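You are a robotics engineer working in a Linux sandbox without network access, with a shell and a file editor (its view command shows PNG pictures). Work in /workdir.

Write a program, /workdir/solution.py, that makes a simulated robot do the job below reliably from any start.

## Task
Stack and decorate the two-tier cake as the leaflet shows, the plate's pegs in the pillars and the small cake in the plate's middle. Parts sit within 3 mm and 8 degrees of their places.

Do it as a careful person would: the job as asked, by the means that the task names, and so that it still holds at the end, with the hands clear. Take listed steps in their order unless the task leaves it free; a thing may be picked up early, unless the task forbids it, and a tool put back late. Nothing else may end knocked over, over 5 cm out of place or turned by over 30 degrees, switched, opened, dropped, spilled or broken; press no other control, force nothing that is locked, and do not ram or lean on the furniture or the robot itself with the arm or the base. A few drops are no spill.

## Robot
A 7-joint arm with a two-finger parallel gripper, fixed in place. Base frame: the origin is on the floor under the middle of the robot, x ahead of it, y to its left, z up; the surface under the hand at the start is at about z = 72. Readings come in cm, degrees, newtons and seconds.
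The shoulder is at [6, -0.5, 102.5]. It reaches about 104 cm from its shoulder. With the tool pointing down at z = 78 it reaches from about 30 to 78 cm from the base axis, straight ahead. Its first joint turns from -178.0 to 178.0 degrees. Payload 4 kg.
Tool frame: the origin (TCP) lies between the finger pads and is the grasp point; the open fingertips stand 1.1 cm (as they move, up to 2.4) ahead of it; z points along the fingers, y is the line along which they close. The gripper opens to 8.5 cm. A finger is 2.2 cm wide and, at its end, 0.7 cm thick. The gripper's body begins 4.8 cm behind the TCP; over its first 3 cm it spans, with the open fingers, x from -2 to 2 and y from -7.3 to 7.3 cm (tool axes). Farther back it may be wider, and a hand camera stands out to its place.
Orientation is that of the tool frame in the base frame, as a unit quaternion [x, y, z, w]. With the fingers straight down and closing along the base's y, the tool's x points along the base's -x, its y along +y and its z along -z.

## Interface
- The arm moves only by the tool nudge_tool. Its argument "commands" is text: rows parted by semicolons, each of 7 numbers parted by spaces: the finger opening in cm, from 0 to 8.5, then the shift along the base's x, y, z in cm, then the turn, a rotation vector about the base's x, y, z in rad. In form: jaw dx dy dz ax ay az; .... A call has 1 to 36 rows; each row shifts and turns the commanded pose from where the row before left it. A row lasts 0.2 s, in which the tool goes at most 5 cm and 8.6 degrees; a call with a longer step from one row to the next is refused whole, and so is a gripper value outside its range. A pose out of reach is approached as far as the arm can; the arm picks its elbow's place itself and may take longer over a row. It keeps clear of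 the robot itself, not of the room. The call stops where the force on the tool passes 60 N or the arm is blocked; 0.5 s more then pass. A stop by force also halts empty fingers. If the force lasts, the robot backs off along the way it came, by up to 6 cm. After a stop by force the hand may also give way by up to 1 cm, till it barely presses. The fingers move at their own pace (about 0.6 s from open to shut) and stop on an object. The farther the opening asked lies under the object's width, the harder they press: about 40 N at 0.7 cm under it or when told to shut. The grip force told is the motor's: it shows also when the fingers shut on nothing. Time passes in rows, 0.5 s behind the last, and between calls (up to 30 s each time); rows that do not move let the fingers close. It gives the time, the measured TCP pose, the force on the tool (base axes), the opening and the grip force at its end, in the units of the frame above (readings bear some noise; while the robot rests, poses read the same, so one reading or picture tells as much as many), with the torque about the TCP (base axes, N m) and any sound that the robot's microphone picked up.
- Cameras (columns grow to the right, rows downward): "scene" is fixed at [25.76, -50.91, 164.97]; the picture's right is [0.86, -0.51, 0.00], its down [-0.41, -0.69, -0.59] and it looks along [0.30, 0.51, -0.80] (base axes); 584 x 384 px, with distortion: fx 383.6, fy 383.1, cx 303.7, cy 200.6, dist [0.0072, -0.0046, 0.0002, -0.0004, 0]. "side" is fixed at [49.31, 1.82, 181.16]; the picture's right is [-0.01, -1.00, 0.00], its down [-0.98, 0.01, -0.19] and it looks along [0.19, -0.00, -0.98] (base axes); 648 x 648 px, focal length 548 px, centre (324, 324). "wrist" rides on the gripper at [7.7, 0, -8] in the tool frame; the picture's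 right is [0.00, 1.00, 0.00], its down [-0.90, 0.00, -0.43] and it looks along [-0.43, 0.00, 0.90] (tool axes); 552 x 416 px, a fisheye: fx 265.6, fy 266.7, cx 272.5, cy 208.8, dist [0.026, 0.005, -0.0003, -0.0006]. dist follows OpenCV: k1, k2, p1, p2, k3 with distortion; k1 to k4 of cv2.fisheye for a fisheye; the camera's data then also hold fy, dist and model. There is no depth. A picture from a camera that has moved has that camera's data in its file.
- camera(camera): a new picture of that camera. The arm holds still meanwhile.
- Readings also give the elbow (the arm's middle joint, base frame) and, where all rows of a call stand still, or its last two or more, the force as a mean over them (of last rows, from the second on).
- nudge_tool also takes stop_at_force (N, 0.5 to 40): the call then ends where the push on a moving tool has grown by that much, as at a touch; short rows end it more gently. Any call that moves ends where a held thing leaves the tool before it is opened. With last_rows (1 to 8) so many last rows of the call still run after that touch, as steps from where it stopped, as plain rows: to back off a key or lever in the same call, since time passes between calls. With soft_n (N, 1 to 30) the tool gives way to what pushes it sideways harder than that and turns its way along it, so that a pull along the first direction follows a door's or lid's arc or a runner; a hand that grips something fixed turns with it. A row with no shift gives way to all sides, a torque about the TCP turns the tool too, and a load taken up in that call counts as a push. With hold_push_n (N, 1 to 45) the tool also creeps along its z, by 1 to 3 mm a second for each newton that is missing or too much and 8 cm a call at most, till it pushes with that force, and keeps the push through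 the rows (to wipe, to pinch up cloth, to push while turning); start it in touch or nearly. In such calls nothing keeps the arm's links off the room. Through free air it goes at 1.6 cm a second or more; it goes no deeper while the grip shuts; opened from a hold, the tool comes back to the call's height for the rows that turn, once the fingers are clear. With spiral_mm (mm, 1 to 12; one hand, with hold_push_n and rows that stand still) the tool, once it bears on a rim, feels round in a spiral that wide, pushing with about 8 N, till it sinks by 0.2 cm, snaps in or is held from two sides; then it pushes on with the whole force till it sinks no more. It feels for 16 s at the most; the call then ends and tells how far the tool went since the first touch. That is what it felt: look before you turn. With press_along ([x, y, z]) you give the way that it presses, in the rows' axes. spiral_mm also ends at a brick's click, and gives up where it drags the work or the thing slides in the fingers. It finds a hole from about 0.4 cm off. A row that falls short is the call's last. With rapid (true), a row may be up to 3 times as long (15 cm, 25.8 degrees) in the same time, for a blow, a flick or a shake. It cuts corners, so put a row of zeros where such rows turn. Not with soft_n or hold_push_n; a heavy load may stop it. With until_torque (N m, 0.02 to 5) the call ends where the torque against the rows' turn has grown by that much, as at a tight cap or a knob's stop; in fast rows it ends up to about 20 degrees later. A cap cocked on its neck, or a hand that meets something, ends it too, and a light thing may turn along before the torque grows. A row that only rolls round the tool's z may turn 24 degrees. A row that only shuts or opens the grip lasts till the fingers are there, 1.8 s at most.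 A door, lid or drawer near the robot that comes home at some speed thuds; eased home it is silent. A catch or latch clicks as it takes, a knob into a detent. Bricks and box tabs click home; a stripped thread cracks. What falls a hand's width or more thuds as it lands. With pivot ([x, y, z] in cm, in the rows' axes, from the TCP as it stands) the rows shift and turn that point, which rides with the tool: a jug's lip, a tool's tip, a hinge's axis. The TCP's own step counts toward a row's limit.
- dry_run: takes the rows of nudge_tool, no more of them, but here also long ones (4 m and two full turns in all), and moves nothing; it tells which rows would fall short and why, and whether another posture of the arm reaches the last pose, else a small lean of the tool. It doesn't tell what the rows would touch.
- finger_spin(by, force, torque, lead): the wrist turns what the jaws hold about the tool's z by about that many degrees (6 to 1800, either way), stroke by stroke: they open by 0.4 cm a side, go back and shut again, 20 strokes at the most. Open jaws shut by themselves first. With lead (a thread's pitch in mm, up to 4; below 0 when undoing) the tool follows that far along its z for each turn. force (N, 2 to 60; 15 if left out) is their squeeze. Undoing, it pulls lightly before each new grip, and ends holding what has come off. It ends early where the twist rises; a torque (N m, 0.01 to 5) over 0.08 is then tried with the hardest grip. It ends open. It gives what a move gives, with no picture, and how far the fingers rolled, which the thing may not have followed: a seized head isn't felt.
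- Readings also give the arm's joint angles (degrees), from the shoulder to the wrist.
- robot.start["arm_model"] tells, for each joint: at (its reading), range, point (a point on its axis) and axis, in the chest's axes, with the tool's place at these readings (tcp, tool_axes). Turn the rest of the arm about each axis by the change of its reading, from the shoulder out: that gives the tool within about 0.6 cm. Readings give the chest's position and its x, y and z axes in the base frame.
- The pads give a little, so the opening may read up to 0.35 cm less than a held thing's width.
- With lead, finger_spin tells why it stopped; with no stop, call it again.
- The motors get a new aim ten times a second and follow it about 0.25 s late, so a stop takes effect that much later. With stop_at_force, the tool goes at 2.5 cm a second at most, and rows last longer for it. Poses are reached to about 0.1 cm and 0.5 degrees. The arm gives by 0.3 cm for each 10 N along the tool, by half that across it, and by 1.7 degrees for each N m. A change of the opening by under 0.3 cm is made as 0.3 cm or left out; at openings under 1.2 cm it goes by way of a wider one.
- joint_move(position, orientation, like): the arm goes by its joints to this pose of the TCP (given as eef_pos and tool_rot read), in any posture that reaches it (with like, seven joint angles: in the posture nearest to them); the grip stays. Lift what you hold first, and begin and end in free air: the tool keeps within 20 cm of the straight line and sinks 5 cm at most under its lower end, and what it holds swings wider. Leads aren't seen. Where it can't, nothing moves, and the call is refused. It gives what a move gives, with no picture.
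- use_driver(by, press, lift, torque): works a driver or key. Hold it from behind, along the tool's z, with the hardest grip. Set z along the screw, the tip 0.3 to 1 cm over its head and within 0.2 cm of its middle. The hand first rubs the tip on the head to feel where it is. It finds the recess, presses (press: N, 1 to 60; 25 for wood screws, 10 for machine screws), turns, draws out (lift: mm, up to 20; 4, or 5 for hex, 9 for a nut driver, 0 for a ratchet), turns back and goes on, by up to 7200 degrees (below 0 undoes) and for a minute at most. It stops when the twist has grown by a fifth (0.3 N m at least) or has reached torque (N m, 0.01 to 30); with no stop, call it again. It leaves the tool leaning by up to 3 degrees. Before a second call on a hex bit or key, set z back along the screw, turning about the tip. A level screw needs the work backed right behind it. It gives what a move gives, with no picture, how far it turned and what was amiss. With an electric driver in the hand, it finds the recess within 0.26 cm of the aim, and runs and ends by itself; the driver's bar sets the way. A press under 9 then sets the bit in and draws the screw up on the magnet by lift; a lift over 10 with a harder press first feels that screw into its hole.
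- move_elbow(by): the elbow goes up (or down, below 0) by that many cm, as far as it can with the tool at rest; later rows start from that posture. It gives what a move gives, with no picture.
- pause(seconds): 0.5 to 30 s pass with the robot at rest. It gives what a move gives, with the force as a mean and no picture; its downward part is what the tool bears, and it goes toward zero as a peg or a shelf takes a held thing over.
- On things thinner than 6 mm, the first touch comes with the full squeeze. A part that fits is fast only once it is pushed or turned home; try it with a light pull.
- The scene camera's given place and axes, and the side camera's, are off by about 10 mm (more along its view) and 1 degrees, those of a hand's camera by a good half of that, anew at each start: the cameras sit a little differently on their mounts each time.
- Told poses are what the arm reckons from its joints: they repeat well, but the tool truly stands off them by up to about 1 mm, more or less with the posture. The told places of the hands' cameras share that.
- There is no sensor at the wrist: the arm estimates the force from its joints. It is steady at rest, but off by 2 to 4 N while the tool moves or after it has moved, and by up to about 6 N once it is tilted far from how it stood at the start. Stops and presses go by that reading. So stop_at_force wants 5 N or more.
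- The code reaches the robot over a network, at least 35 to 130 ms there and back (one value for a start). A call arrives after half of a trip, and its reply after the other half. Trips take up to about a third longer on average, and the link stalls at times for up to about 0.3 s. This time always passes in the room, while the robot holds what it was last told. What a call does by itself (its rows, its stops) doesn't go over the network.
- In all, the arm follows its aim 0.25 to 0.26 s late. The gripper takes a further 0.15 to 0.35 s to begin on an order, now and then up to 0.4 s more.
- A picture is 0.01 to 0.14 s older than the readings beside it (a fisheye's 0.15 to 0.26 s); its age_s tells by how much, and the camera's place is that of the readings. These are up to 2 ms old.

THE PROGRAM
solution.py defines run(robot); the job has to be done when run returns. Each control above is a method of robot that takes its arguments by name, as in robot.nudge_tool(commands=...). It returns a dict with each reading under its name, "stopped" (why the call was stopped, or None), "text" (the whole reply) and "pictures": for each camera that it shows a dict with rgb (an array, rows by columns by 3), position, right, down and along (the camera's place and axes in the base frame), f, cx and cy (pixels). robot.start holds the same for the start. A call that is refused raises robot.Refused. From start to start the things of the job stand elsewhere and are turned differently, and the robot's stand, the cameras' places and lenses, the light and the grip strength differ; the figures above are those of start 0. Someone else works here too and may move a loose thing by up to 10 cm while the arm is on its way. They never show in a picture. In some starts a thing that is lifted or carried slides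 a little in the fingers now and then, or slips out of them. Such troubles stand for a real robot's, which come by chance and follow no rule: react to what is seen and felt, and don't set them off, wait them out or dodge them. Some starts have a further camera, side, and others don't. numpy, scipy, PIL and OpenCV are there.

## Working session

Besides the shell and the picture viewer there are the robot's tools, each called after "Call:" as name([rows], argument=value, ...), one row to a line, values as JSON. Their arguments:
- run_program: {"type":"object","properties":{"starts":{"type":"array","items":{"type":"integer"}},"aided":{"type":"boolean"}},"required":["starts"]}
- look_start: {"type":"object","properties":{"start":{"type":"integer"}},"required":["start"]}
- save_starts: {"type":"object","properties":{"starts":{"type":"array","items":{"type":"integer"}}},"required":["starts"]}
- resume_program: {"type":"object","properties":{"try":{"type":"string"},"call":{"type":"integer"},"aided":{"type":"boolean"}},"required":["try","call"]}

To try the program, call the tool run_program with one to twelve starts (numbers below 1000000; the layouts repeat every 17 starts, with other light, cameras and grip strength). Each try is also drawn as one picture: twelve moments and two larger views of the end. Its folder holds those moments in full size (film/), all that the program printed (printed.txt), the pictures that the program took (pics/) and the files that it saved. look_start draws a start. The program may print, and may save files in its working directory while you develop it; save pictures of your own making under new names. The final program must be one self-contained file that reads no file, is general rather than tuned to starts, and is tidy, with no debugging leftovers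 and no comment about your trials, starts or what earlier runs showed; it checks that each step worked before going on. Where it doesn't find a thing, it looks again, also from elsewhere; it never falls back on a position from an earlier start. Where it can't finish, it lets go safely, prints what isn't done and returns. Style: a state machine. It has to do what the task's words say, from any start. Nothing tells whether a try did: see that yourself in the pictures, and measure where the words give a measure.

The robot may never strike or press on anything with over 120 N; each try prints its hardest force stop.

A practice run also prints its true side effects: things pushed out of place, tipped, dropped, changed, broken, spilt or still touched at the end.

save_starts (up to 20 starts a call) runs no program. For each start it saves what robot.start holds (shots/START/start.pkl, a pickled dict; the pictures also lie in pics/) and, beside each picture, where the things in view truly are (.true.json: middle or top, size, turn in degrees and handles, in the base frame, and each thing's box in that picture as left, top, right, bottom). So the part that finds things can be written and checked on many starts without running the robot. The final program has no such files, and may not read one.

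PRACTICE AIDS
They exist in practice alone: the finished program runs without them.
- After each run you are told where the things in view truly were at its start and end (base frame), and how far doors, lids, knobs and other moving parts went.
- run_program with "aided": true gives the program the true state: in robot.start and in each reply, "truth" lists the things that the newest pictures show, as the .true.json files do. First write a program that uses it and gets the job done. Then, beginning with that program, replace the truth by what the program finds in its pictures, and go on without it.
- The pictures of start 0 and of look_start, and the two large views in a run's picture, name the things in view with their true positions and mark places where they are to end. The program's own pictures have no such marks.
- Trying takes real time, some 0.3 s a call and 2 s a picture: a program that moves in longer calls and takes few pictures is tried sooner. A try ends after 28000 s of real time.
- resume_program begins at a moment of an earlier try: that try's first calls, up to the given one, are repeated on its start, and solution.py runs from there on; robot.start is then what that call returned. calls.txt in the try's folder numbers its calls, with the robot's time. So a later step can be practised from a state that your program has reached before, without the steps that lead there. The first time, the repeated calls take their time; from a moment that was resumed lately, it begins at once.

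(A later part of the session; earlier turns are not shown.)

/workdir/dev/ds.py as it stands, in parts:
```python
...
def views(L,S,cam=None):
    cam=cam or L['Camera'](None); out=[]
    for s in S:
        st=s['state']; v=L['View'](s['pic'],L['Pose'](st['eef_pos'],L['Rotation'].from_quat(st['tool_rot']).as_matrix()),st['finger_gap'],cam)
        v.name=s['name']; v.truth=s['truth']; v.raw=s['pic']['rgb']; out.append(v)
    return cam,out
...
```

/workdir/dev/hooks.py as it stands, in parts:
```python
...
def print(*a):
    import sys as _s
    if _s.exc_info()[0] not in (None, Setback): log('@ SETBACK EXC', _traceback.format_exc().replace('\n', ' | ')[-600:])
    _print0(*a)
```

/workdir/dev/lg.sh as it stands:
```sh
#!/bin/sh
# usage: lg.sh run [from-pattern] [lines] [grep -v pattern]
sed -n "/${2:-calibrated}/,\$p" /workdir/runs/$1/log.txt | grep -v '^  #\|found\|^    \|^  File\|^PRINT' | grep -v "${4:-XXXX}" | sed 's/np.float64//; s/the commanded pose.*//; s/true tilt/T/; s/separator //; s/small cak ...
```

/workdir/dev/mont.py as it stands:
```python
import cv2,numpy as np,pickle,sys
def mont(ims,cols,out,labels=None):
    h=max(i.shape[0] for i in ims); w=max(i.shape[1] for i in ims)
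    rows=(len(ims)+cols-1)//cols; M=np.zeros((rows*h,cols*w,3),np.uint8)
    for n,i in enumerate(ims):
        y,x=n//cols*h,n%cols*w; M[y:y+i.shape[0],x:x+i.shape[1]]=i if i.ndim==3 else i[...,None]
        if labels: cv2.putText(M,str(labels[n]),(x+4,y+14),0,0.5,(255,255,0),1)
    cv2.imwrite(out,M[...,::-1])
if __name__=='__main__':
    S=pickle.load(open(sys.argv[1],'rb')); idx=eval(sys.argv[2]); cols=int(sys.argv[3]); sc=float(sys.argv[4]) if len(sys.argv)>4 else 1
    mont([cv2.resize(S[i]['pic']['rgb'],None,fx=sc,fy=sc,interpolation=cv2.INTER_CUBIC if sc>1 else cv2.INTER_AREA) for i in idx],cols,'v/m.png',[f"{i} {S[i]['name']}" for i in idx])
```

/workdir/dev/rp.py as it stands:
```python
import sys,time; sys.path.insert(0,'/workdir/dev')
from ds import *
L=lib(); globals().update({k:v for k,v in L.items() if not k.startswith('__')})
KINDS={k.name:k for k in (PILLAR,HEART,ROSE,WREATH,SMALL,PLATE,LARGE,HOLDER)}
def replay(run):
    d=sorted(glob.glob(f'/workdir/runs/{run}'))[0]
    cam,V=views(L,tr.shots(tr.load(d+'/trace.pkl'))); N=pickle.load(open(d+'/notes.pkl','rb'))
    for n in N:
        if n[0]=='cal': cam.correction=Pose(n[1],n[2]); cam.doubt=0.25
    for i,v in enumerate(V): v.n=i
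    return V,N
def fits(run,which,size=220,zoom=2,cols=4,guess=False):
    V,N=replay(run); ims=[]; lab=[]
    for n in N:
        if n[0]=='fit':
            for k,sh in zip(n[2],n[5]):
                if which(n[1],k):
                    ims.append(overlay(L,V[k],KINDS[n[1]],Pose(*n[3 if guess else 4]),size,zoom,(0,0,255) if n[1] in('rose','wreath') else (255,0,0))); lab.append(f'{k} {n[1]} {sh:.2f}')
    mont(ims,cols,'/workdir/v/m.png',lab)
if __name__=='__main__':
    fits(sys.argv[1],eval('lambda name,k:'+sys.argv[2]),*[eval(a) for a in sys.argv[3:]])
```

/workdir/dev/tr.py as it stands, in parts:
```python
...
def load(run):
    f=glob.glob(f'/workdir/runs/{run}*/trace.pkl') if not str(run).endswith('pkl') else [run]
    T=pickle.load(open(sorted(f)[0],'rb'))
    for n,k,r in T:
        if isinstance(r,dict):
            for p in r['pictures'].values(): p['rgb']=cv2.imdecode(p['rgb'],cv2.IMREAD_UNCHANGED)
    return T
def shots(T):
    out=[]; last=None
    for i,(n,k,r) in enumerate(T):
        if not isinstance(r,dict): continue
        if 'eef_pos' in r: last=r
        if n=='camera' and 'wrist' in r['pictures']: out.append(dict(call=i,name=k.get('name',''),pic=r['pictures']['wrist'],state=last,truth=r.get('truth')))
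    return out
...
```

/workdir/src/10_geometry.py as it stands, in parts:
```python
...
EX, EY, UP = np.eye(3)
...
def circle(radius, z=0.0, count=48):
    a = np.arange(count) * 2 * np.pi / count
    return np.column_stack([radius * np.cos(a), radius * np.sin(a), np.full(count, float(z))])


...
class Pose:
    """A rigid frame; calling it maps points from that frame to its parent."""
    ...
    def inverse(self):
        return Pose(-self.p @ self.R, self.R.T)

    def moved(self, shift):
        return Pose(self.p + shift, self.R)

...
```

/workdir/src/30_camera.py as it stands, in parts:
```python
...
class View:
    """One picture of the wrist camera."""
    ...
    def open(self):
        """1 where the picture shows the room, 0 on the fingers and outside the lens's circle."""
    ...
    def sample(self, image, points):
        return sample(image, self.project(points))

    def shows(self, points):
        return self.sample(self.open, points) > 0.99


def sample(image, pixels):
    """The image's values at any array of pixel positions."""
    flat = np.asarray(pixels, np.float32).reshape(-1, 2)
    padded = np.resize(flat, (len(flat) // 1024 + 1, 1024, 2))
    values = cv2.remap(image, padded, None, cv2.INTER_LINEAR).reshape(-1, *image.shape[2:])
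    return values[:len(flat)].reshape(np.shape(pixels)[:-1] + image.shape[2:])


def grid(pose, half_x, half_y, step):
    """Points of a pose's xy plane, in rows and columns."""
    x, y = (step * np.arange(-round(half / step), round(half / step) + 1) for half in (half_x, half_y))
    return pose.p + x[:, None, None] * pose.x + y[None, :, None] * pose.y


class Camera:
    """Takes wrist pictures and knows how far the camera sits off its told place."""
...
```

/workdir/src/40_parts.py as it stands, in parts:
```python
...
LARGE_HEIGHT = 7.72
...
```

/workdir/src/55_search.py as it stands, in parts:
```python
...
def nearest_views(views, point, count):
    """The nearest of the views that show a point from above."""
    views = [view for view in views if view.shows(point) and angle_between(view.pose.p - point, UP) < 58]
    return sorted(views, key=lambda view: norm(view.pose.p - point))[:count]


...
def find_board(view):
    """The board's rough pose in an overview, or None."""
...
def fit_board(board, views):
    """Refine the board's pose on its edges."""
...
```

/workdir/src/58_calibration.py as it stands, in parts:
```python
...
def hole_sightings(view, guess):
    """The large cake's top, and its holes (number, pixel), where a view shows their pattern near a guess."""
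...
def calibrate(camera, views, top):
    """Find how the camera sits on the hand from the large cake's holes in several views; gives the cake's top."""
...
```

View /workdir/runs/045_start101/film.png

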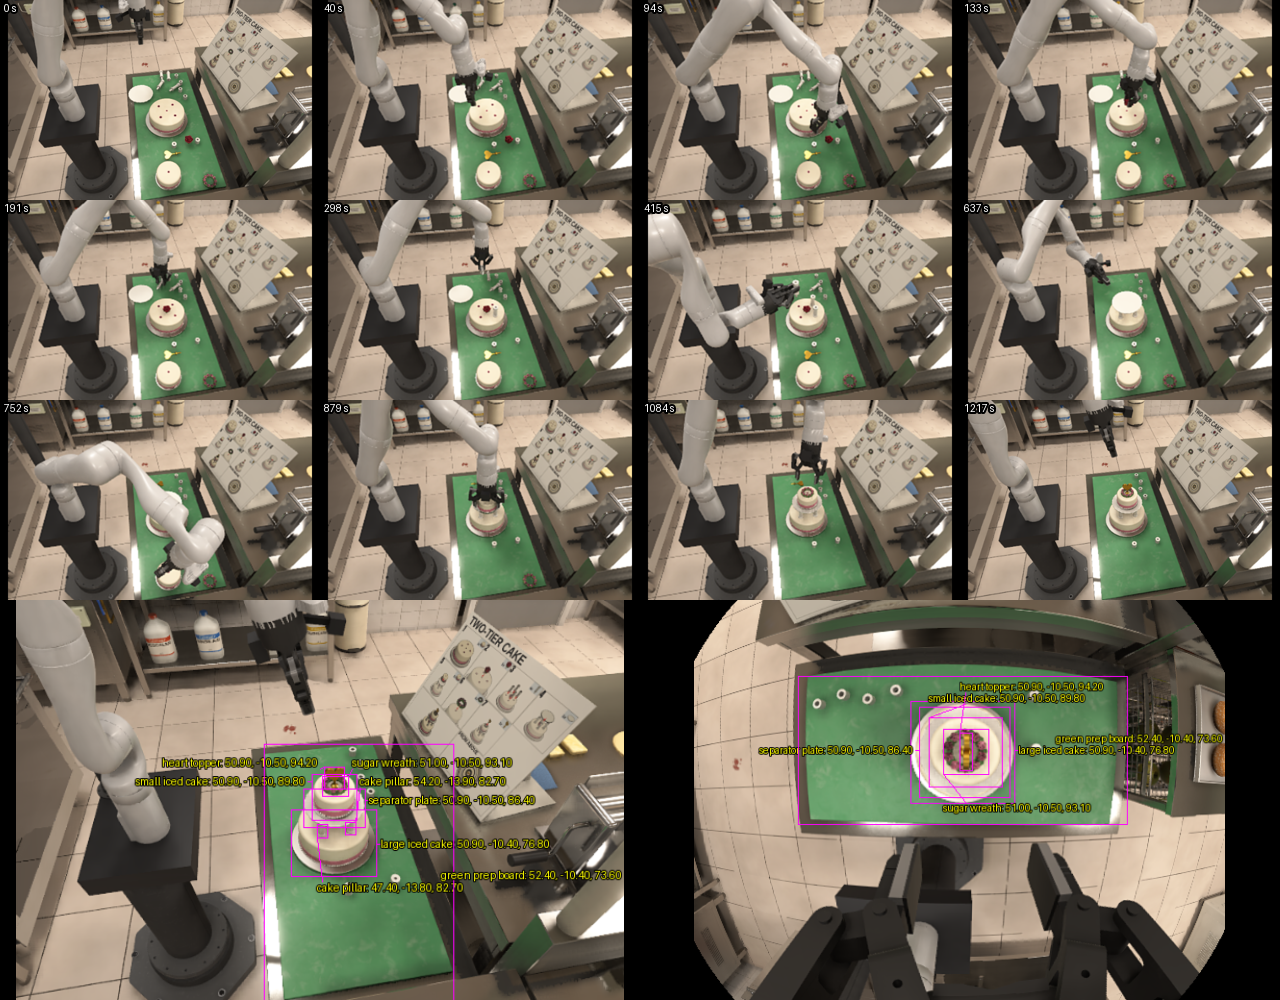

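```bash
cd /workdir && cat > dev/pm.py <<'E'
import sys,glob,cv2,json; sys.path.insert(0,'/workdir/dev')
from mont import mont
def pics(run): return sorted(glob.glob(f'/workdir/runs/{run}/pics/*_wrist.png'),key=lambda f:int(f.split('/')[-1].split('_')[0]))
if __name__=='__main__':
    F=pics(sys.argv[1]); num=lambda f:int(f.split('/')[-1].split('_')[0])
    if len(sys.argv)==2:
        for i,f in enumerate(F):
            j=json.load(open(f[:-3]+'json')); print(i,num(f),[round(x,1) for x in j['position']],end=' | ')
    else:
        idx=[i for i in eval(sys.argv[2]) if i<len(F)]; sc=float(sys.argv[4])
        mont([cv2.resize(cv2.imread(F[i])[...,::-1],None,fx=sc,fy=sc,interpolation=cv2.INTER_AREA) for i in idx],int(sys.argv[3]),'/workdir/v/m.png',[f'{i} #{num(F[i])}' for i in idx])
E
cat runs/045_start104/pics/010_wrist.json; python3 dev/pm.py 045_start104 | tr '|' '\n' | sed -n 62,95p | tr '\n' '|'; echo; grep -n "" runs/045_start104/calls.txt | wc -l
```

```text
{"position": [51.75, 26.2, 103.12], "right": [0.0009, -1.0, -0.0042], "down": [-0.9721, -0.0019, 0.2345], "along": [-0.2345, 0.0039, -0.9721], "f": 265.6, "cx": 272.5, "cy": 208.8, "fy": 266.7, "dist": [0.026, 0.005, -0.0003, -0.0006], "model": "fisheye", "age_s": 0.199} 61 440 [45.1, 1.3, 106.8] | 62 448 [34.0, -10.7, 97.8] | 63 457 [35.4, -9.2, 93.9] | 64 470 [45.7, -0.0, 100.1] | 65 474 [46.8, -10.8, 97.5] | 66 480 [37.7, 22.5, 94.3] | 67 484 [45.2, 32.9, 91.4] | 68 490 [26.1, 44.6, 85.9] | 69 516 [37.8, 43.1, 97.6] | 70 533 [41.1, 19.0, 90.5] | 71 540 [41.1, 19.0, 87.4] | 72 551 [49.8, 3.9, 107.1] | 73 556 [51.2, -9.0, 104.1] | 74 560 [47.9, -30.4, 94.5] | 75 564 [36.2, -31.8, 91.8] | 76 569 [45.8, -23.8, 91.7] | 77 574 [46.2, -15.7, 84.7] | 78 577 [46.3, -15.2, 84.7] | 79 581 [46.3, -14.2, 84.6] | 80 588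 [46.3, -13.1, 84.5] | 81 594 [46.4, -12.5, 84.5] | 82 597 [46.4, -12.5, 84.5] | 83 605 [49.9, 21.3, 103.0] | 84 609 [34.9, 21.0, 103.0] | 85 613 [40.4, -5.3, 102.5] | 86 617 [50.2, -3.7, 103.1] | 87 622 [50.8, -28.7, 103.1] | 88 626 [35.7, -28.9, 103.0] | 89 630 [52.3, 26.8, 103.0] | 90 634 [37.5, 26.5, 103.0] | 91 638 [43.0, 1.6, 102.5] | 92 642 [52.7, 1.8, 103.1] | 93 646 [53.2, -23.2, 103.0] | 94 650 [38.3, -23.4, 103.0] |
1349
```

```bash
cd /workdir && python3 dev/pm.py 045_start104 "[76,77,78,79,80,81,82,83,87]" 3 0.9; sed -n 570,606p runs/045_start104/calls.txt | tr '\n' ';'
```

```text
570 868.0 s pause;571 868.1 s camera;572 875.1 s joint_move;573 875.8 s nudge_tool;574 876.9 s pause;575 877.0 s camera;576 878.8 s joint_move;577 879.5 s nudge_tool;578 880.6 s pause;579 880.7 s camera;580 884.6 s joint_move;581 885.3 s nudge_tool;582 886.4 s pause;583 886.5 s camera;584 887.8 s joint_move;585 888.6 s nudge_tool;586 889.7 s pause;587 889.8 s camera;588 892.7 s joint_move;589 893.5 s nudge_tool;590 894.5 s pause;591 894.6 s camera;592 896.4 s joint_move;593 897.2 s nudge_tool;594 898.3 s pause;595 898.3 s camera;596 903.7 s joint_move;597 904.5 s nudge_tool;598 905.6 s pause;599 905.6 s camera;600 909.8 s joint_move;601 910.5 s nudge_tool;602 911.6 s pause;603 911.6 s camera;604 913.9 s nudge_tool;605 917.0 s joint_move;606 917.7 s nudge_tool;
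```

View /workdir/v/m.png

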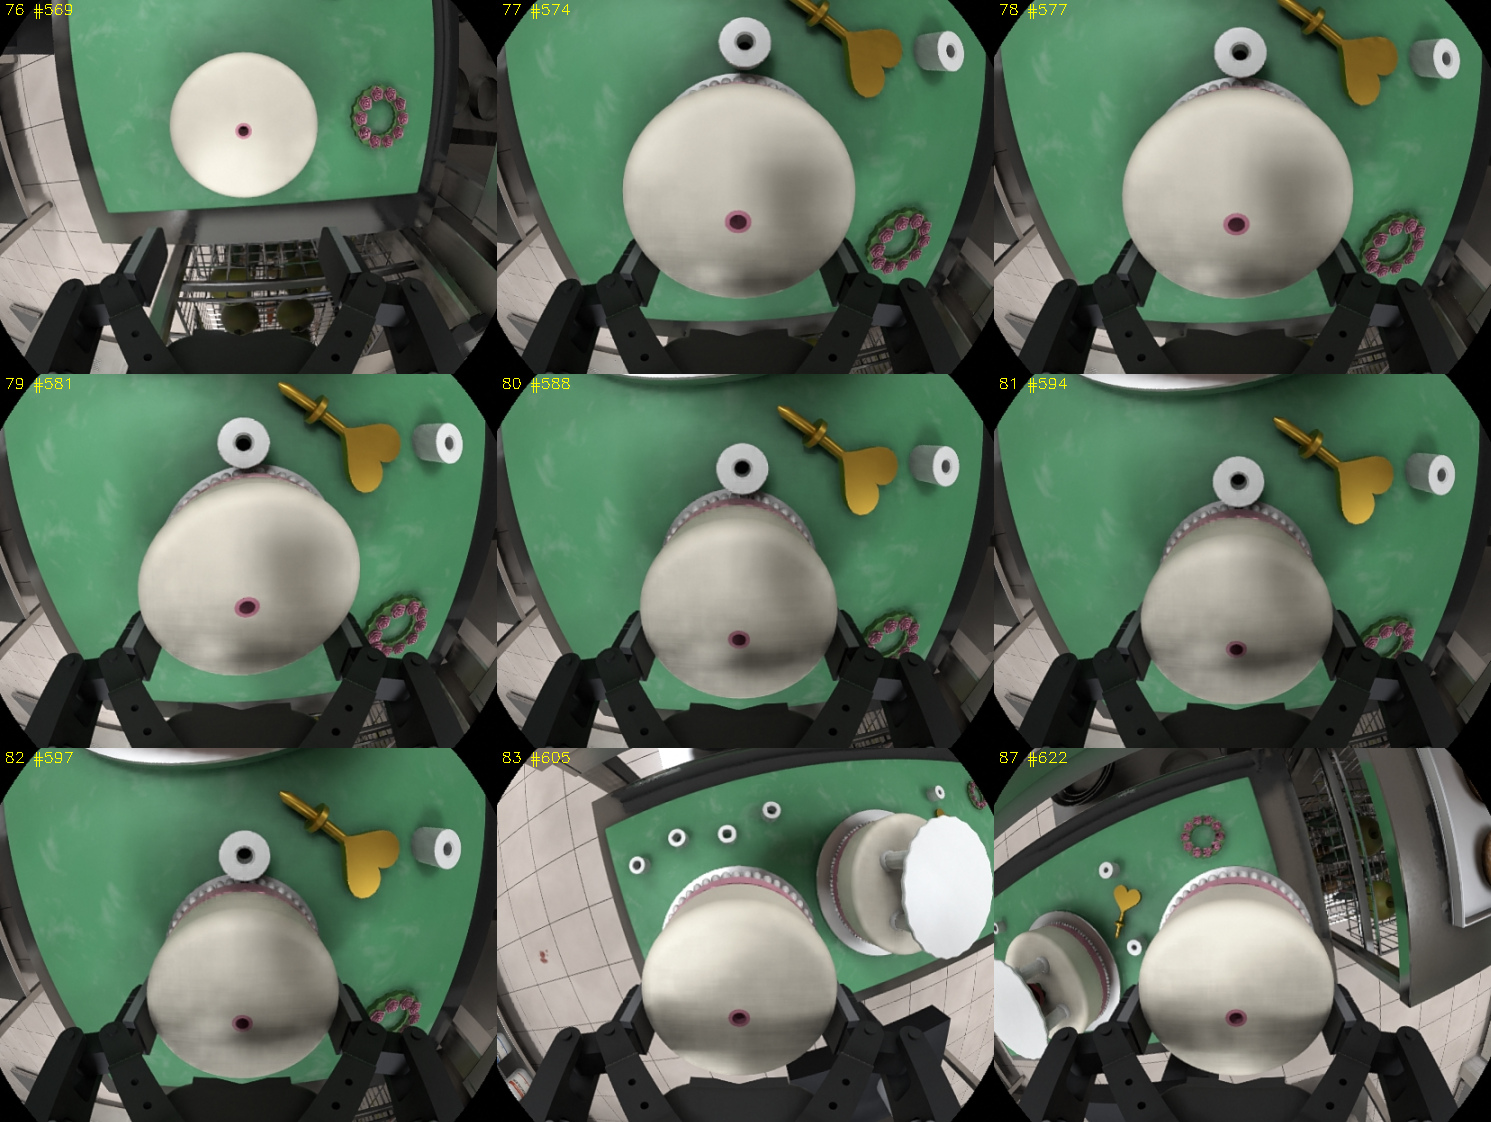

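```bash
cd /workdir && cat > dev/pv.py <<'E'
import sys,json; sys.path.insert(0,'/workdir/dev')
from rp import *
from pm import pics
def fileviews(run,gaps={}):
    S=tr.shots(tr.load('/workdir/runs/044_start60/trace.pkl')[:20]); v0=views(L,S)[1][0]; mount=v0.tool.inverse()*v0.told
    cam=Camera(None); V=[]
    for i,f in enumerate(pics(run)):
        p=json.load(open(f[:-3]+'json')); p['rgb']=cv2.imread(f)[...,::-1].copy()
        told=Pose(p['position'],np.column_stack([p[k] for k in('right','down','along')]))
        v=View(p,told*mount.inverse(),gaps.get(i,8.5),cam); v.n=i; v.raw=p['rgb']; V.append(v)
    board=fit_board(find_board(V[1]),[V[1]]); guess=board.moved(LARGE_HEIGHT*UP)
    tops=[hole_sightings(v,guess.moved(a*guess.x+l*guess.y))[0] for v in V[4:6] for a,l in itertools.product((0,-4.5,4.5,-9,9),repeat=2)]
    top=next(t for t in tops if t); top=calibrate(cam,V[8:14]+nearest_views(V[1:8],top.p,7),top)
    return V,fit_board(board,V[2:8]),top
E
cat > /tmp/a1.py <<'E'
import sys; sys.path.insert(0,'/workdir/dev')
from pv import *
V,B,top=fileviews('045_start104'); print(B.p,top.p)
ims=[]
for i in range(77,83):
    v=V[i]; mid=v.tool([1.0,0,0]); mid[2]=73+5.4
    for marks in (pink_rings,dark_dots):
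        d=marks(v,mid,5); print(i,marks.__name__,d-mid,[ (v.shows(x+circle(.75,count=16)).all(), (lambda s:round(s.min()/np.median(s),2))(v.sample(v.rgb[...,0],x+circle(.75,count=16)))) for x in d])
    P=grid(Pose(mid),4,4,0.04); im=v.sample(v.rgb,P); r,g,_=cv2.split(im); ims+= [np.clip(im,0,255).astype(np.uint8), np.repeat((255*np.clip((r-g)/(r+g+30)*4,0,1)).astype(np.uint8)[...,None],3,2)]
mont(ims,6,'/workdir/v/m.png',['']*len(ims))
E
python3 /tmp/a1.py
```

```text
[46.74  1.27 73.  ] [45.25  1.22 80.74]
77 pink_rings [[0.14 2.07 0.  ]] [(np.True_, np.float32(0.94))]
77 dark_dots [[0.14 2.06 0.  ]] [(np.True_, np.float32(0.94))]
78 pink_rings [[0.18 1.94 0.  ]] [(np.True_, np.float32(0.94))]
78 dark_dots [[0.18 1.93 0.  ]] [(np.True_, np.float32(0.95))]
79 pink_rings [[0.33 1.56 0.  ]] [(np.True_, np.float32(0.87))]
79 dark_dots [[0.33 1.57 0.  ]] [(np.True_, np.float32(0.87))]
80 pink_rings [[0.03 0.05 0.  ]] [(np.True_, np.float32(0.64))]
80 dark_dots [[-0.02  0.14  0.  ]] [(np.True_, np.float32(0.66))]
81 pink_rings [[ 0.01 -0.48  0.  ]] [(np.True_, np.float32(0.58))]
81 dark_dots [] []
82 pink_rings [[ 0.01 -0.48  0.  ]] [(np.True_, np.float32(0.59))]
82 dark_dots [] []
```

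View /workdir/v/m.png

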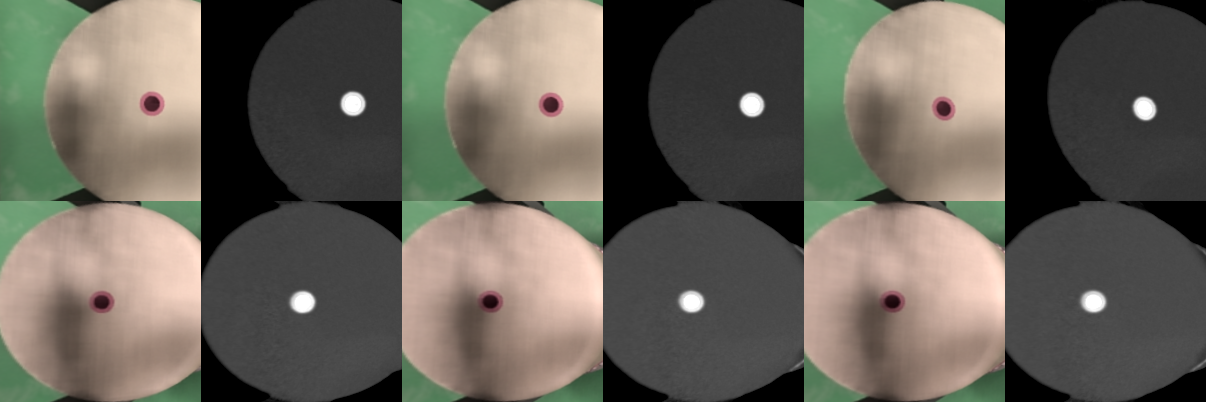

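```bash
cd /workdir && python3 dev/pm.py 045_start102 | tr '|' '\n' | sed -n 104,135p | tr '\n' '|'; echo; python3 dev/pm.py 045_start102 "range(114,126)" 4 0.7
```

```text
 103 759 [78.0, -37.7, 91.6] | 104 771 [78.4, -33.2, 91.0] | 105 777 [78.4, -2.7, 108.2] | 106 785 [69.2, 6.9, 96.2] | 107 791 [78.0, -4.5, 108.7] | 108 797 [78.3, -4.7, 104.9] | 109 806 [76.6, -3.5, 109.1] | 110 812 [68.6, -10.2, 107.7] | 111 818 [72.5, -3.5, 106.6] | 112 822 [54.4, -16.1, 90.7] | 113 826 [60.8, -24.6, 88.4] | 114 831 [60.9, -14.3, 90.4] | 115 844 [71.5, -17.3, 89.7] | 116 853 [60.0, -2.8, 107.5] | 117 866 [70.2, 22.1, 103.0] | 118 870 [55.4, 22.1, 103.0] | 119 874 [55.3, -2.9, 103.1] | 120 879 [65.1, -2.9, 102.6] | 121 883 [70.3, -27.9, 103.0] | 122 887 [55.5, -28.0, 103.0] | 123 893 [72.9, 27.1, 103.0] | 124 897 [57.8, 27.1, 103.1] | 125 901 [57.9, 2.2, 103.0] | 126 905 [67.7, 2.2, 102.6] | 127 911 [72.9, -22.9, 103.1] | 128 915 [57.9, -22.9, 103.1] | 129 919 [68.3, -3.7, 111.1] | 130 923 [76.8, -3.6, 111.1] | 131 929 [67.9, 17.2, 103.0] | 132 933 [52.9, 17.2, 103.1] | 133 937 [52.9, -7.8, 103.0] | 134 941 [67.8, -7.9, 103.1] |
```

View /workdir/v/m.png

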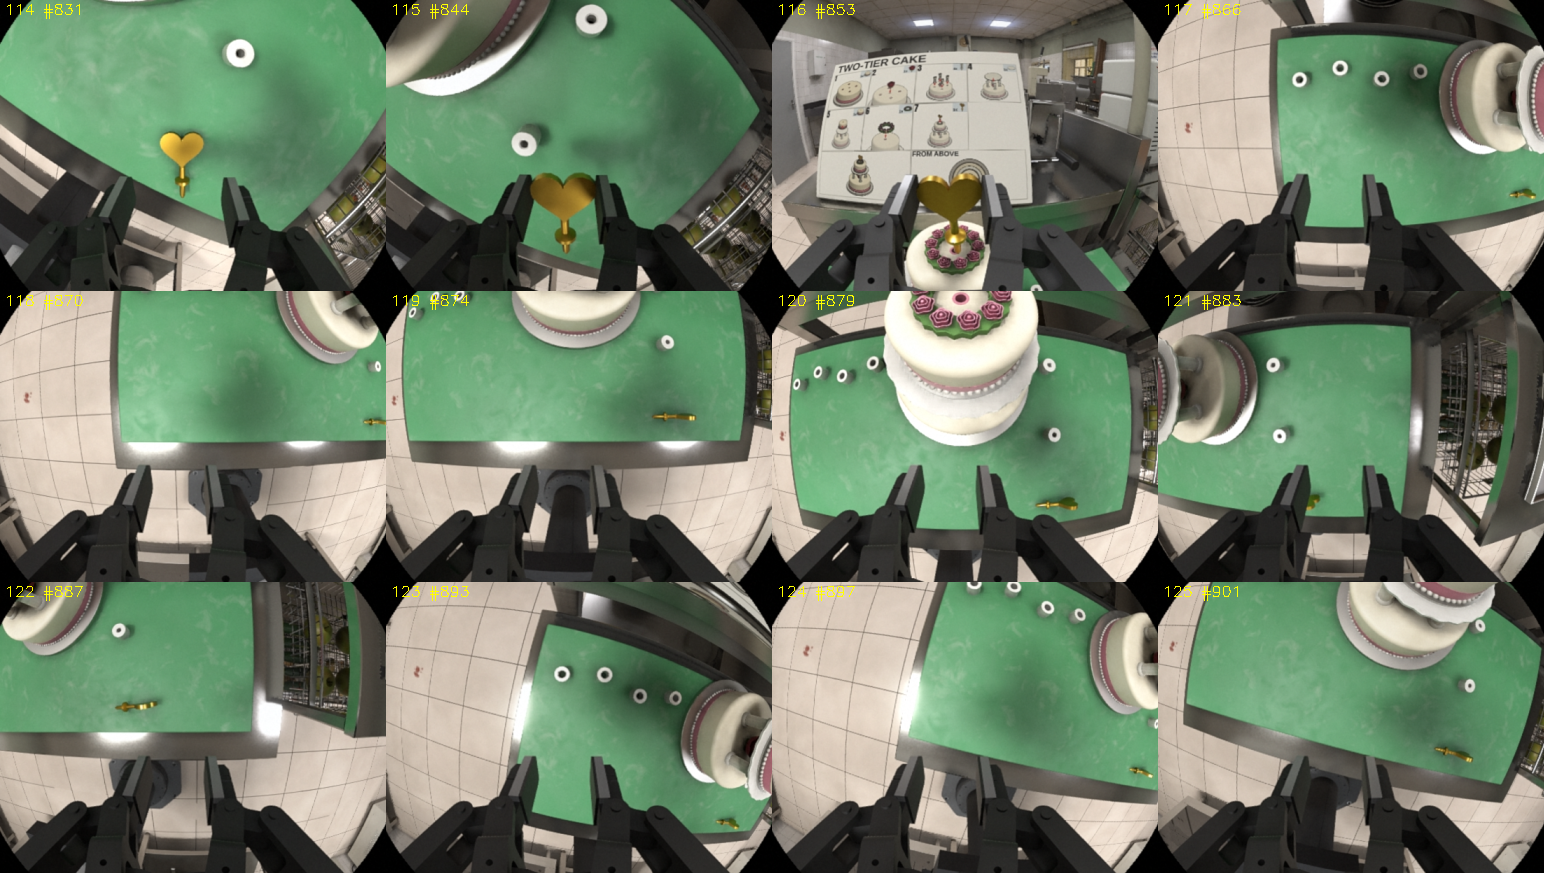

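```bash
cd /workdir && python3 dev/pm.py 045_start108 | tr '|' '\n' | sed -n 112,175p | tr '\n' '|'; echo
```

```text
 111 790 [51.8, -19.9, 103.0] | 112 799 [48.9, -17.5, 109.0] | 113 803 [55.9, -14.2, 106.7] | 114 807 [46.8, -14.1, 106.6] | 115 813 [49.4, 7.2, 90.6] | 116 817 [50.0, 15.6, 88.2] | 117 822 [55.4, 7.1, 90.5] | 118 834 [57.7, 5.7, 89.6] | 119 849 [46.6, -1.4, 107.5] | 120 855 [46.6, -3.5, 105.5] | 121 859 [46.5, -3.4, 104.7] | 122 869 [59.8, 2.7, 94.4] | 123 880 [46.8, -14.1, 110.6] | 124 895 [46.4, -1.5, 107.5] | 125 905 [59.3, 2.5, 94.4] | 126 916 [46.9, -14.1, 110.5] | 127 928 [45.2, -1.5, 107.6] | 128 937 [56.8, 1.9, 94.5] | 129 948 [46.9, -14.0, 110.6] | 130 958 [44.9, -1.5, 107.7] | 131 978 [53.9, 10.8, 103.0] | 132 982 [44.1, 10.8, 102.6] | 133 986 [39.2, -14.0, 103.0] | 134 992 [64.4, -14.1, 101.3] | 135 996 [54.4, -39.0, 103.0] | 136 1000 [39.5, -39.1, 103.0] | 137 1006 [46.0, 6.6, 90.7] | 138 1010 [46.7, 14.9, 88.2] | 139 1015 [52.0, 8.5, 90.3] | 140 1027 [57.5, 9.4, 89.6] | 141 1034 [46.8, -14.1, 110.5] | 142 1048 [46.6, -1.3, 107.5] | 143 1054 [46.5, -3.4, 105.7] | 144 1058 [46.6, -3.4, 104.9] | 145 1068 [59.8, 2.6, 94.5] | 146 1079 [46.8, -14.1, 110.6] | 147 1092 [45.9, -1.3, 107.6] | 148 1100 [58.3, 2.5, 94.5] | 149 1111 [46.9, -14.1, 110.6] | 150 1121 [44.7, -1.3, 107.8] | 151 1129 [31.7, -1.8, 94.7] | 152 1142 [46.8, -14.1, 110.6] | 153 1152 [43.4, -1.3, 107.3] | 154 1158 [43.3, -3.0, 105.4] | 155 1162 [43.3, -3.0, 104.6] | 156 1185 [56.3, 16.0, 103.0] | 157 1189 [41.3, 15.9, 103.1] | 158 1194 [41.6, -9.1, 103.1] | 159 1200 [61.6, -7.6, 102.6] | 160 1206 [56.9, -34.0, 103.0] | 161 1210 [42.0, -34.1, 103.0] | 162 1216 [45.9, 8.5, 90.7] | 163 1220 [42.2, 16.1, 88.2] | 164 1225 [56.9, 9.4, 86.9] | 165 1237 [53.8, 9.6, 98.2] | 166 1243 [46.8,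 -14.2, 110.5] | 167 1250 [46.6, -4.0, 110.2] | 168 1258 [46.8, -14.1, 110.7] | 169 1265 [46.7, -4.0, 110.2] | 170 1271 [46.6, -6.2, 108.5] | 171 1275 [46.7, -6.3, 107.6] | 172 1283 [60.1, -5.8, 97.0] | 173 1289 [46.8, -14.1, 110.6] | 174 1296 [48.2, -4.2, 110.2] |
```

```bash
cd /workdir && cat > dev/pc.py <<'E'
import sys,cv2; sys.path.insert(0,'/workdir/dev')
from pm import *
F=pics(sys.argv[1]); idx=[i for i in eval(sys.argv[2]) if i<len(F)]; x0,y0,x1,y1=eval(sys.argv[4]); sc=float(sys.argv[5])
mont([cv2.resize(cv2.imread(F[i])[y0:y1,x0:x1,::-1],None,fx=sc,fy=sc,interpolation=cv2.INTER_CUBIC) for i in idx],int(sys.argv[3]),'/workdir/v/m.png',[f'{i}' for i in idx])
E
python3 dev/pc.py 045_start108 "[118,119,120,121,122,124,125,127,128,130,140,142,143,144,145,147,148,150,151,153,154,155,164,165,167,169,170,171,172,174]" 8 "(190,215,360,416)" 1.1;  python3 dev/pm.py 045_start108 | tr '|' '\n' | sed -n 175,180p | tr '\n' '|'
```

```text
 174 1296 [48.2, -4.2, 110.2] | 175 1303 [46.8, -14.3, 110.8] | 176 1310 [48.3, -4.2, 110.3] | 177 1321 [51.6, 5.9, 103.0] | 178 1325 [41.7, 4.3, 102.5] | 179 1330 [36.8, -19.3, 103.1] |
```

View /workdir/v/m.png

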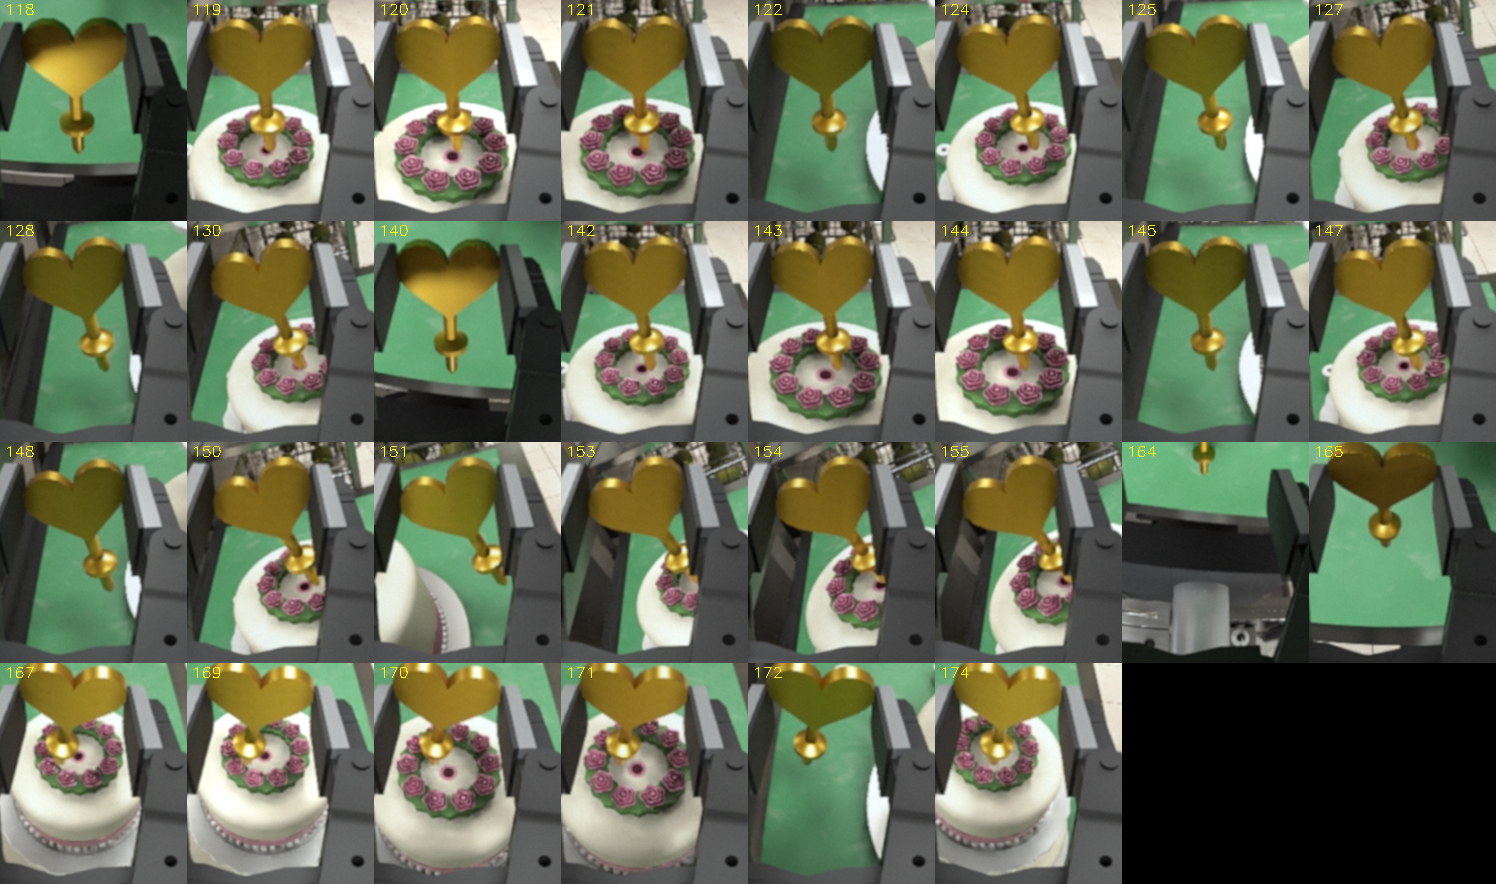

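```bash
cd /workdir && python3 dev/pm.py 045_start101 | tr '|' '\n' | sed -n 78,125p | tr '\n' '|'; echo; cat dev/resume.py
```

```text
 77 566 [51.3, -25.9, 84.6] | 78 572 [51.6, -25.1, 84.5] | 79 579 [51.9, -24.6, 84.5] | 80 582 [51.7, -25.0, 84.4] | 81 589 [51.7, -25.0, 90.6] | 82 605 [52.7, -3.9, 101.6] | 83 608 [52.7, -3.9, 101.6] | 84 612 [52.7, -3.9, 98.7] | 85 619 [52.1, -6.2, 98.6] | 86 627 [52.1, -6.4, 98.6] | 87 634 [52.1, -6.4, 98.4] | 88 641 [52.1, -6.6, 98.4] | 89 648 [51.8, -7.8, 98.3] | 90 656 [51.7, -8.1, 98.3] | 91 663 [51.5, -8.5, 98.3] | 92 671 [50.7, -11.8, 106.6] | 93 677 [56.1, 9.3, 103.0] | 94 681 [41.1, 9.7, 103.0] | 95 685 [40.7, -15.2, 103.0] | 96 691 [55.6, -15.7, 106.0] | 97 698 [55.3, -40.6, 103.0] | 98 702 [40.3, -40.4, 103.0] | 99 706 [50.6, -11.9, 106.6] | 100 720 [50.7, -10.6, 110.6] | 101 733 [51.0, -10.4, 110.5] | 102 747 [50.9, -10.3, 110.6] | 103 759 [51.0, -10.6, 110.6] | 104 763 [64.6, -47.1, 89.5] | 105 770 [60.6, -40.3, 89.5] | 106 777 [68.9, -48.1, 90.4] | 107 789 [66.9, -46.1, 89.7] | 108 795 [58.3, -13.0, 107.0] | 109 801 [58.4, -13.1, 103.0] | 110 809 [54.4, -12.6, 109.0] | 111 814 [55.5, -2.6, 106.7] | 112 820 [51.0, -10.6, 106.6] | 113 834 [50.8, -10.6, 110.5] | 114 840 [54.1, 16.5, 90.7] | 115 844 [49.8, 26.2, 88.2] | 116 849 [60.1, 16.5, 90.4] | 117 862 [62.5, 17.6, 89.8] | 118 873 [51.0, 2.3, 107.4] | 119 879 [51.0, 0.2, 105.7] | 120 883 [51.0, 0.2, 104.8] | 121 887 [51.0, 0.2, 103.5] | 122 898 [50.9, -6.2, 111.1] | 123 903 [60.5, -10.6, 108.7] | 124 909 [50.9, -10.6, 106.6] |


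# ---- development: go on from a saved state
def _resume(run, call):
    notes = _pickle.load(open(f'/workdir/runs/{run}/notes.pkl', 'rb'))
    first = _pickle.load(open(f'/workdir/runs/{run}/trace.pkl', 'rb'))[0][2]
    _, _, board, parts, corr, gain, centred = [n for n in notes if n[0] == 'state' and n[1] == call][0]
    kinds = {k.name: k for k in (LARGE, *Job.ORDER)}; init = Job.__init__; _BASE[0] = call
    def start(job, robot):
        robot.start = {**first, **robot.pause(seconds=0.5), 'arm_model': first['arm_model']}
        now, robot.start = robot.start, first; robot.trace[0] = ('start', {}, first)
        init(job, robot); job.arm._read(now); job.arm.aim = job.arm.pose; job.arm.jaw = min(now['finger_gap'], 8.5)
        sc = job.scene; sc.set_board(Pose(*board)); globals()['steel_edge'] = lambda v, m, o, n: [(19.7,43.9),(21,41.5),(22.4,43.1),(19.9,44),(19.7,43.8),(19.7,40.2),(21.2,42.8),(19.7,43.1),(20.3,43.3),(19.7,44.4),(20.4,41.6),(19.7,43.4),(19.7,40.2),(20.4,41.5),(19.7,41),(19.7,44.3),(21.6,41.2)][int(run.split('start')[1]) % 17][int(n > 30)]; sc.furnish(None); sc.unseen = []
        sc.parts = [Part(kinds[k], Pose(p, R), placed) for k, p, R, placed in parts]; sc.large = sc.parts[0]
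        cam = job.eyes.camera; cam.correction = Pose(*corr); cam.gain = gain; cam.doubt = 0.25; job.centred = centred
        robot.notes.append(('cal', *corr)); log('@ calibrated before')
        def once(): del job.survey; return job.choose
        job.survey = once
    Job.__init__ = start
```

```bash
cd /workdir && python3 dev/pm.py 045_start101 "range(73,93)" 5 0.55; for r in runs/04[24]_*; do echo "$r $(sh dev/lg.sh $(basename $r) 'take small' 400 | grep -c stroke) $(grep -A60 '== take small' $r/log.txt | grep 'see ahead' | awk '{print $4}' | head -12 | tr '\n' ' ')"; done
```

```text
runs/042_start51 3 1.34 1.27 1.20 1.17 0.79 0.07 0.09 0.34 
runs/042_start52 5 2.46 2.44 2.24 1.51 0.79 0.35 0.36 0.36 
runs/042_start53 7 3.01 2.94 2.60 1.06 0.23 0.32 0.47 
runs/042_start54 4 2.89 2.80 2.42 1.39 0.92 0.24 0.23 0.28 
runs/042_start55 8 3.04 2.97 2.00 1.67 0.62 0.59 0.80 
runs/042_start56 11 2.79 2.74 2.59 1.33 1.08 -0.22 -0.08 -0.03 
runs/042_start57 4 2.69 2.69 2.47 1.36 0.94 0.07 0.12 0.27 
runs/042_start58 6 3.18 3.17 2.25 1.60 0.89 0.40 0.47 0.63 
runs/042_start59 0 
runs/044_start60 5 2.33 2.26 2.15 1.80 0.55 0.60 0.73 
runs/044_start61 7 2.85 2.82 2.66 1.39 0.76 0.42 0.35 0.63 
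runs/044_start62 5 2.99 3.01 2.69 1.50 0.65 0.77 0.90 
runs/044_start63 3 2.48 2.47 2.20 1.79 3.23 3.11 2.94 0.89 0.38 0.57 1.78 
runs/044_start64 3 2.79 2.72 2.36 1.19 0.75 0.25 0.29 0.89 
runs/044_start65 7 2.74 2.78 2.55 1.26 1.08 -0.04 0.04 0.19 
runs/044_start66 8 2.47 2.46 2.28 1.39 0.76 0.20 0.23 0.45 
runs/044_start67 4 3.08 3.05 2.72 1.57 0.85 0.38 0.48 1.70 
runs/044_start76 11 3.10 3.02 2.87 1.42 0.86 0.35 0.49 
```

View /workdir/v/m.png

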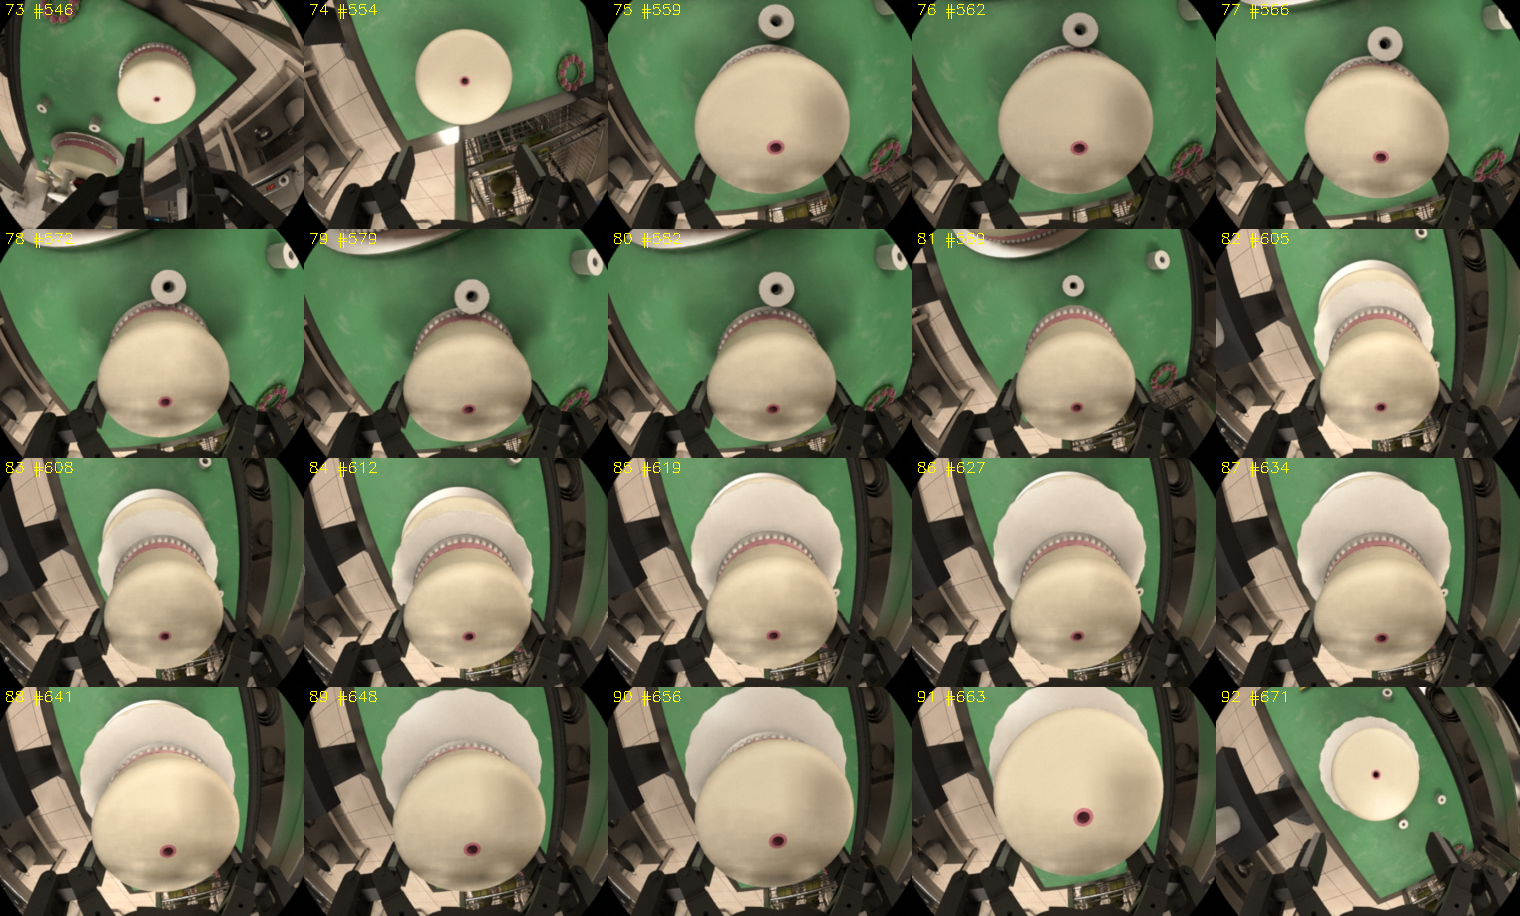

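```bash
cd /workdir && cp solution.py /workdir/dev/solution_045.py && grep camera runs/045_start101/calls.txt | awk '{print NR":"$1}' | sed -n 74,104p | tr '\n' ' '; cat > solution.py <<'E'
def run(robot):
    s = robot.start
    print(s['t'], s['eef_pos'], s['finger_gap'], s['gripper_force'], s['contact_force'])
E
```

```text
74:503 75:508 76:511 77:515 78:521 79:527 80:530 81:537 82:553 83:556 84:560 85:567 86:574 87:581 88:588 89:595 90:602 91:609 92:617 93:623 94:627 95:631 96:637 97:643 98:647 99:651 100:665 101:677 102:691 103:703 104:707 
```

Call:
resume_program(try="045_start101", call=560)

```text
start 101: the program ran to its end; ended at 824 s after 0 calls; force stops 0; side effects: cake upper is still touched; picture: runs/046_start101/film.png
truly, at the start (base frame, cm): large iced cake middle [50.8, -10.6, 76.8], turned -91.0 degrees; cake pillar middle [51.4, 14.4, 74.1], turned 147.0 degrees; cake pillar middle [53.6, 22.8, 74.0], turned 175.0 degrees; cake pillar middle [59.2, 11.0, 74.1], turned 125.0 degrees; cake pillar middle [57.8, 22.2, 74.1], turned -8.0 degrees; sugar rose middle [58.3, -25.3, 75.3], turned 58.0 degrees; separator plate middle [39.8, 9.4, 73.7], turned 83.0 degrees; small iced cake middle [46.4, -39.4, 75.6], turned -55.0 degrees; sugar wreath middle [62.6, -43.8, 73.6], turned -52.0 degrees; heart topper middle [50.2, -29.7, 73.7], turned -92.0 degrees; green prep board middle [52.3, -10.6, 73.6], turned -91.0 degrees
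truly, at the end (base frame, cm): large iced cake middle [50.9, -10.4, 76.8], turned -91.0 degrees; cake pillar middle [54.2, -13.9, 82.7], turned 111.0 degrees; cake pillar middle [54.3, -7.1, 82.7], turned 26.0 degrees; cake pillar middle [47.6, -7.0, 82.7], turned 50.0 degrees; cake pillar middle [47.5, -13.7, 82.7], turned 141.0 degrees; sugar rose middle [50.9, -10.4, 81.0], turned 55.0 degrees; separator plate middle [50.9, -10.5, 86.4], turned 89.0 degrees; small iced cake middle [50.9, -10.8, 89.8], turned -53.0 degrees; sugar wreath middle [62.7, -43.7, 73.6], turned -52.0 degrees; heart topper middle [49.9, 16.5, 73.7], turned 90.0 degrees; green prep board middle [52.4, -10.4, 73.6], turned -91.0 degrees; two-tier cake leaflet middle [87.7, 0.2, 100.6], turned -83.0 degrees; pasta roller crank middle [85.3, -34.5, 92.8], turned to -0.0 degrees (shut 0.0, open 360.0)
truly, parts that move: pasta roller crank turns from 0 (shut) to 360 (open) degrees: -0 at the start, -0 to -0 on the way, -0 at the end; pasta roller front roll turns from 0 (shut) to 360 (open) degrees: 0 at the start, 0 to 0 on the way, 0 at the end; pasta roller back roll turns from 0 (shut) to 360 (open) degrees: -0 at the start, -0 to -0 on the way, -0 at the end; cooking apple basket slides from 0 (shut) to 250 (open) mm: 0 at the start, 0 to 0 on the way, 0 at the end
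824.0 [50.69, -11.33, 90.66] 8.54 0.3 [-0.2, 2.4, -0.7]
```

Call:
save_starts(starts=[101,102,104,108])

```text
shots/101: start.pkl, pics/000_scene.true.json, pics/000_wrist.true.json, pics/000_side.true.json
shots/102: start.pkl, pics/000_scene.true.json, pics/000_wrist.true.json, pics/000_side.true.json
shots/104: start.pkl, pics/000_scene.true.json, pics/000_wrist.true.json, pics/000_side.true.json
shots/108: start.pkl, pics/000_scene.true.json, pics/000_wrist.true.json, pics/000_side.true.json
```

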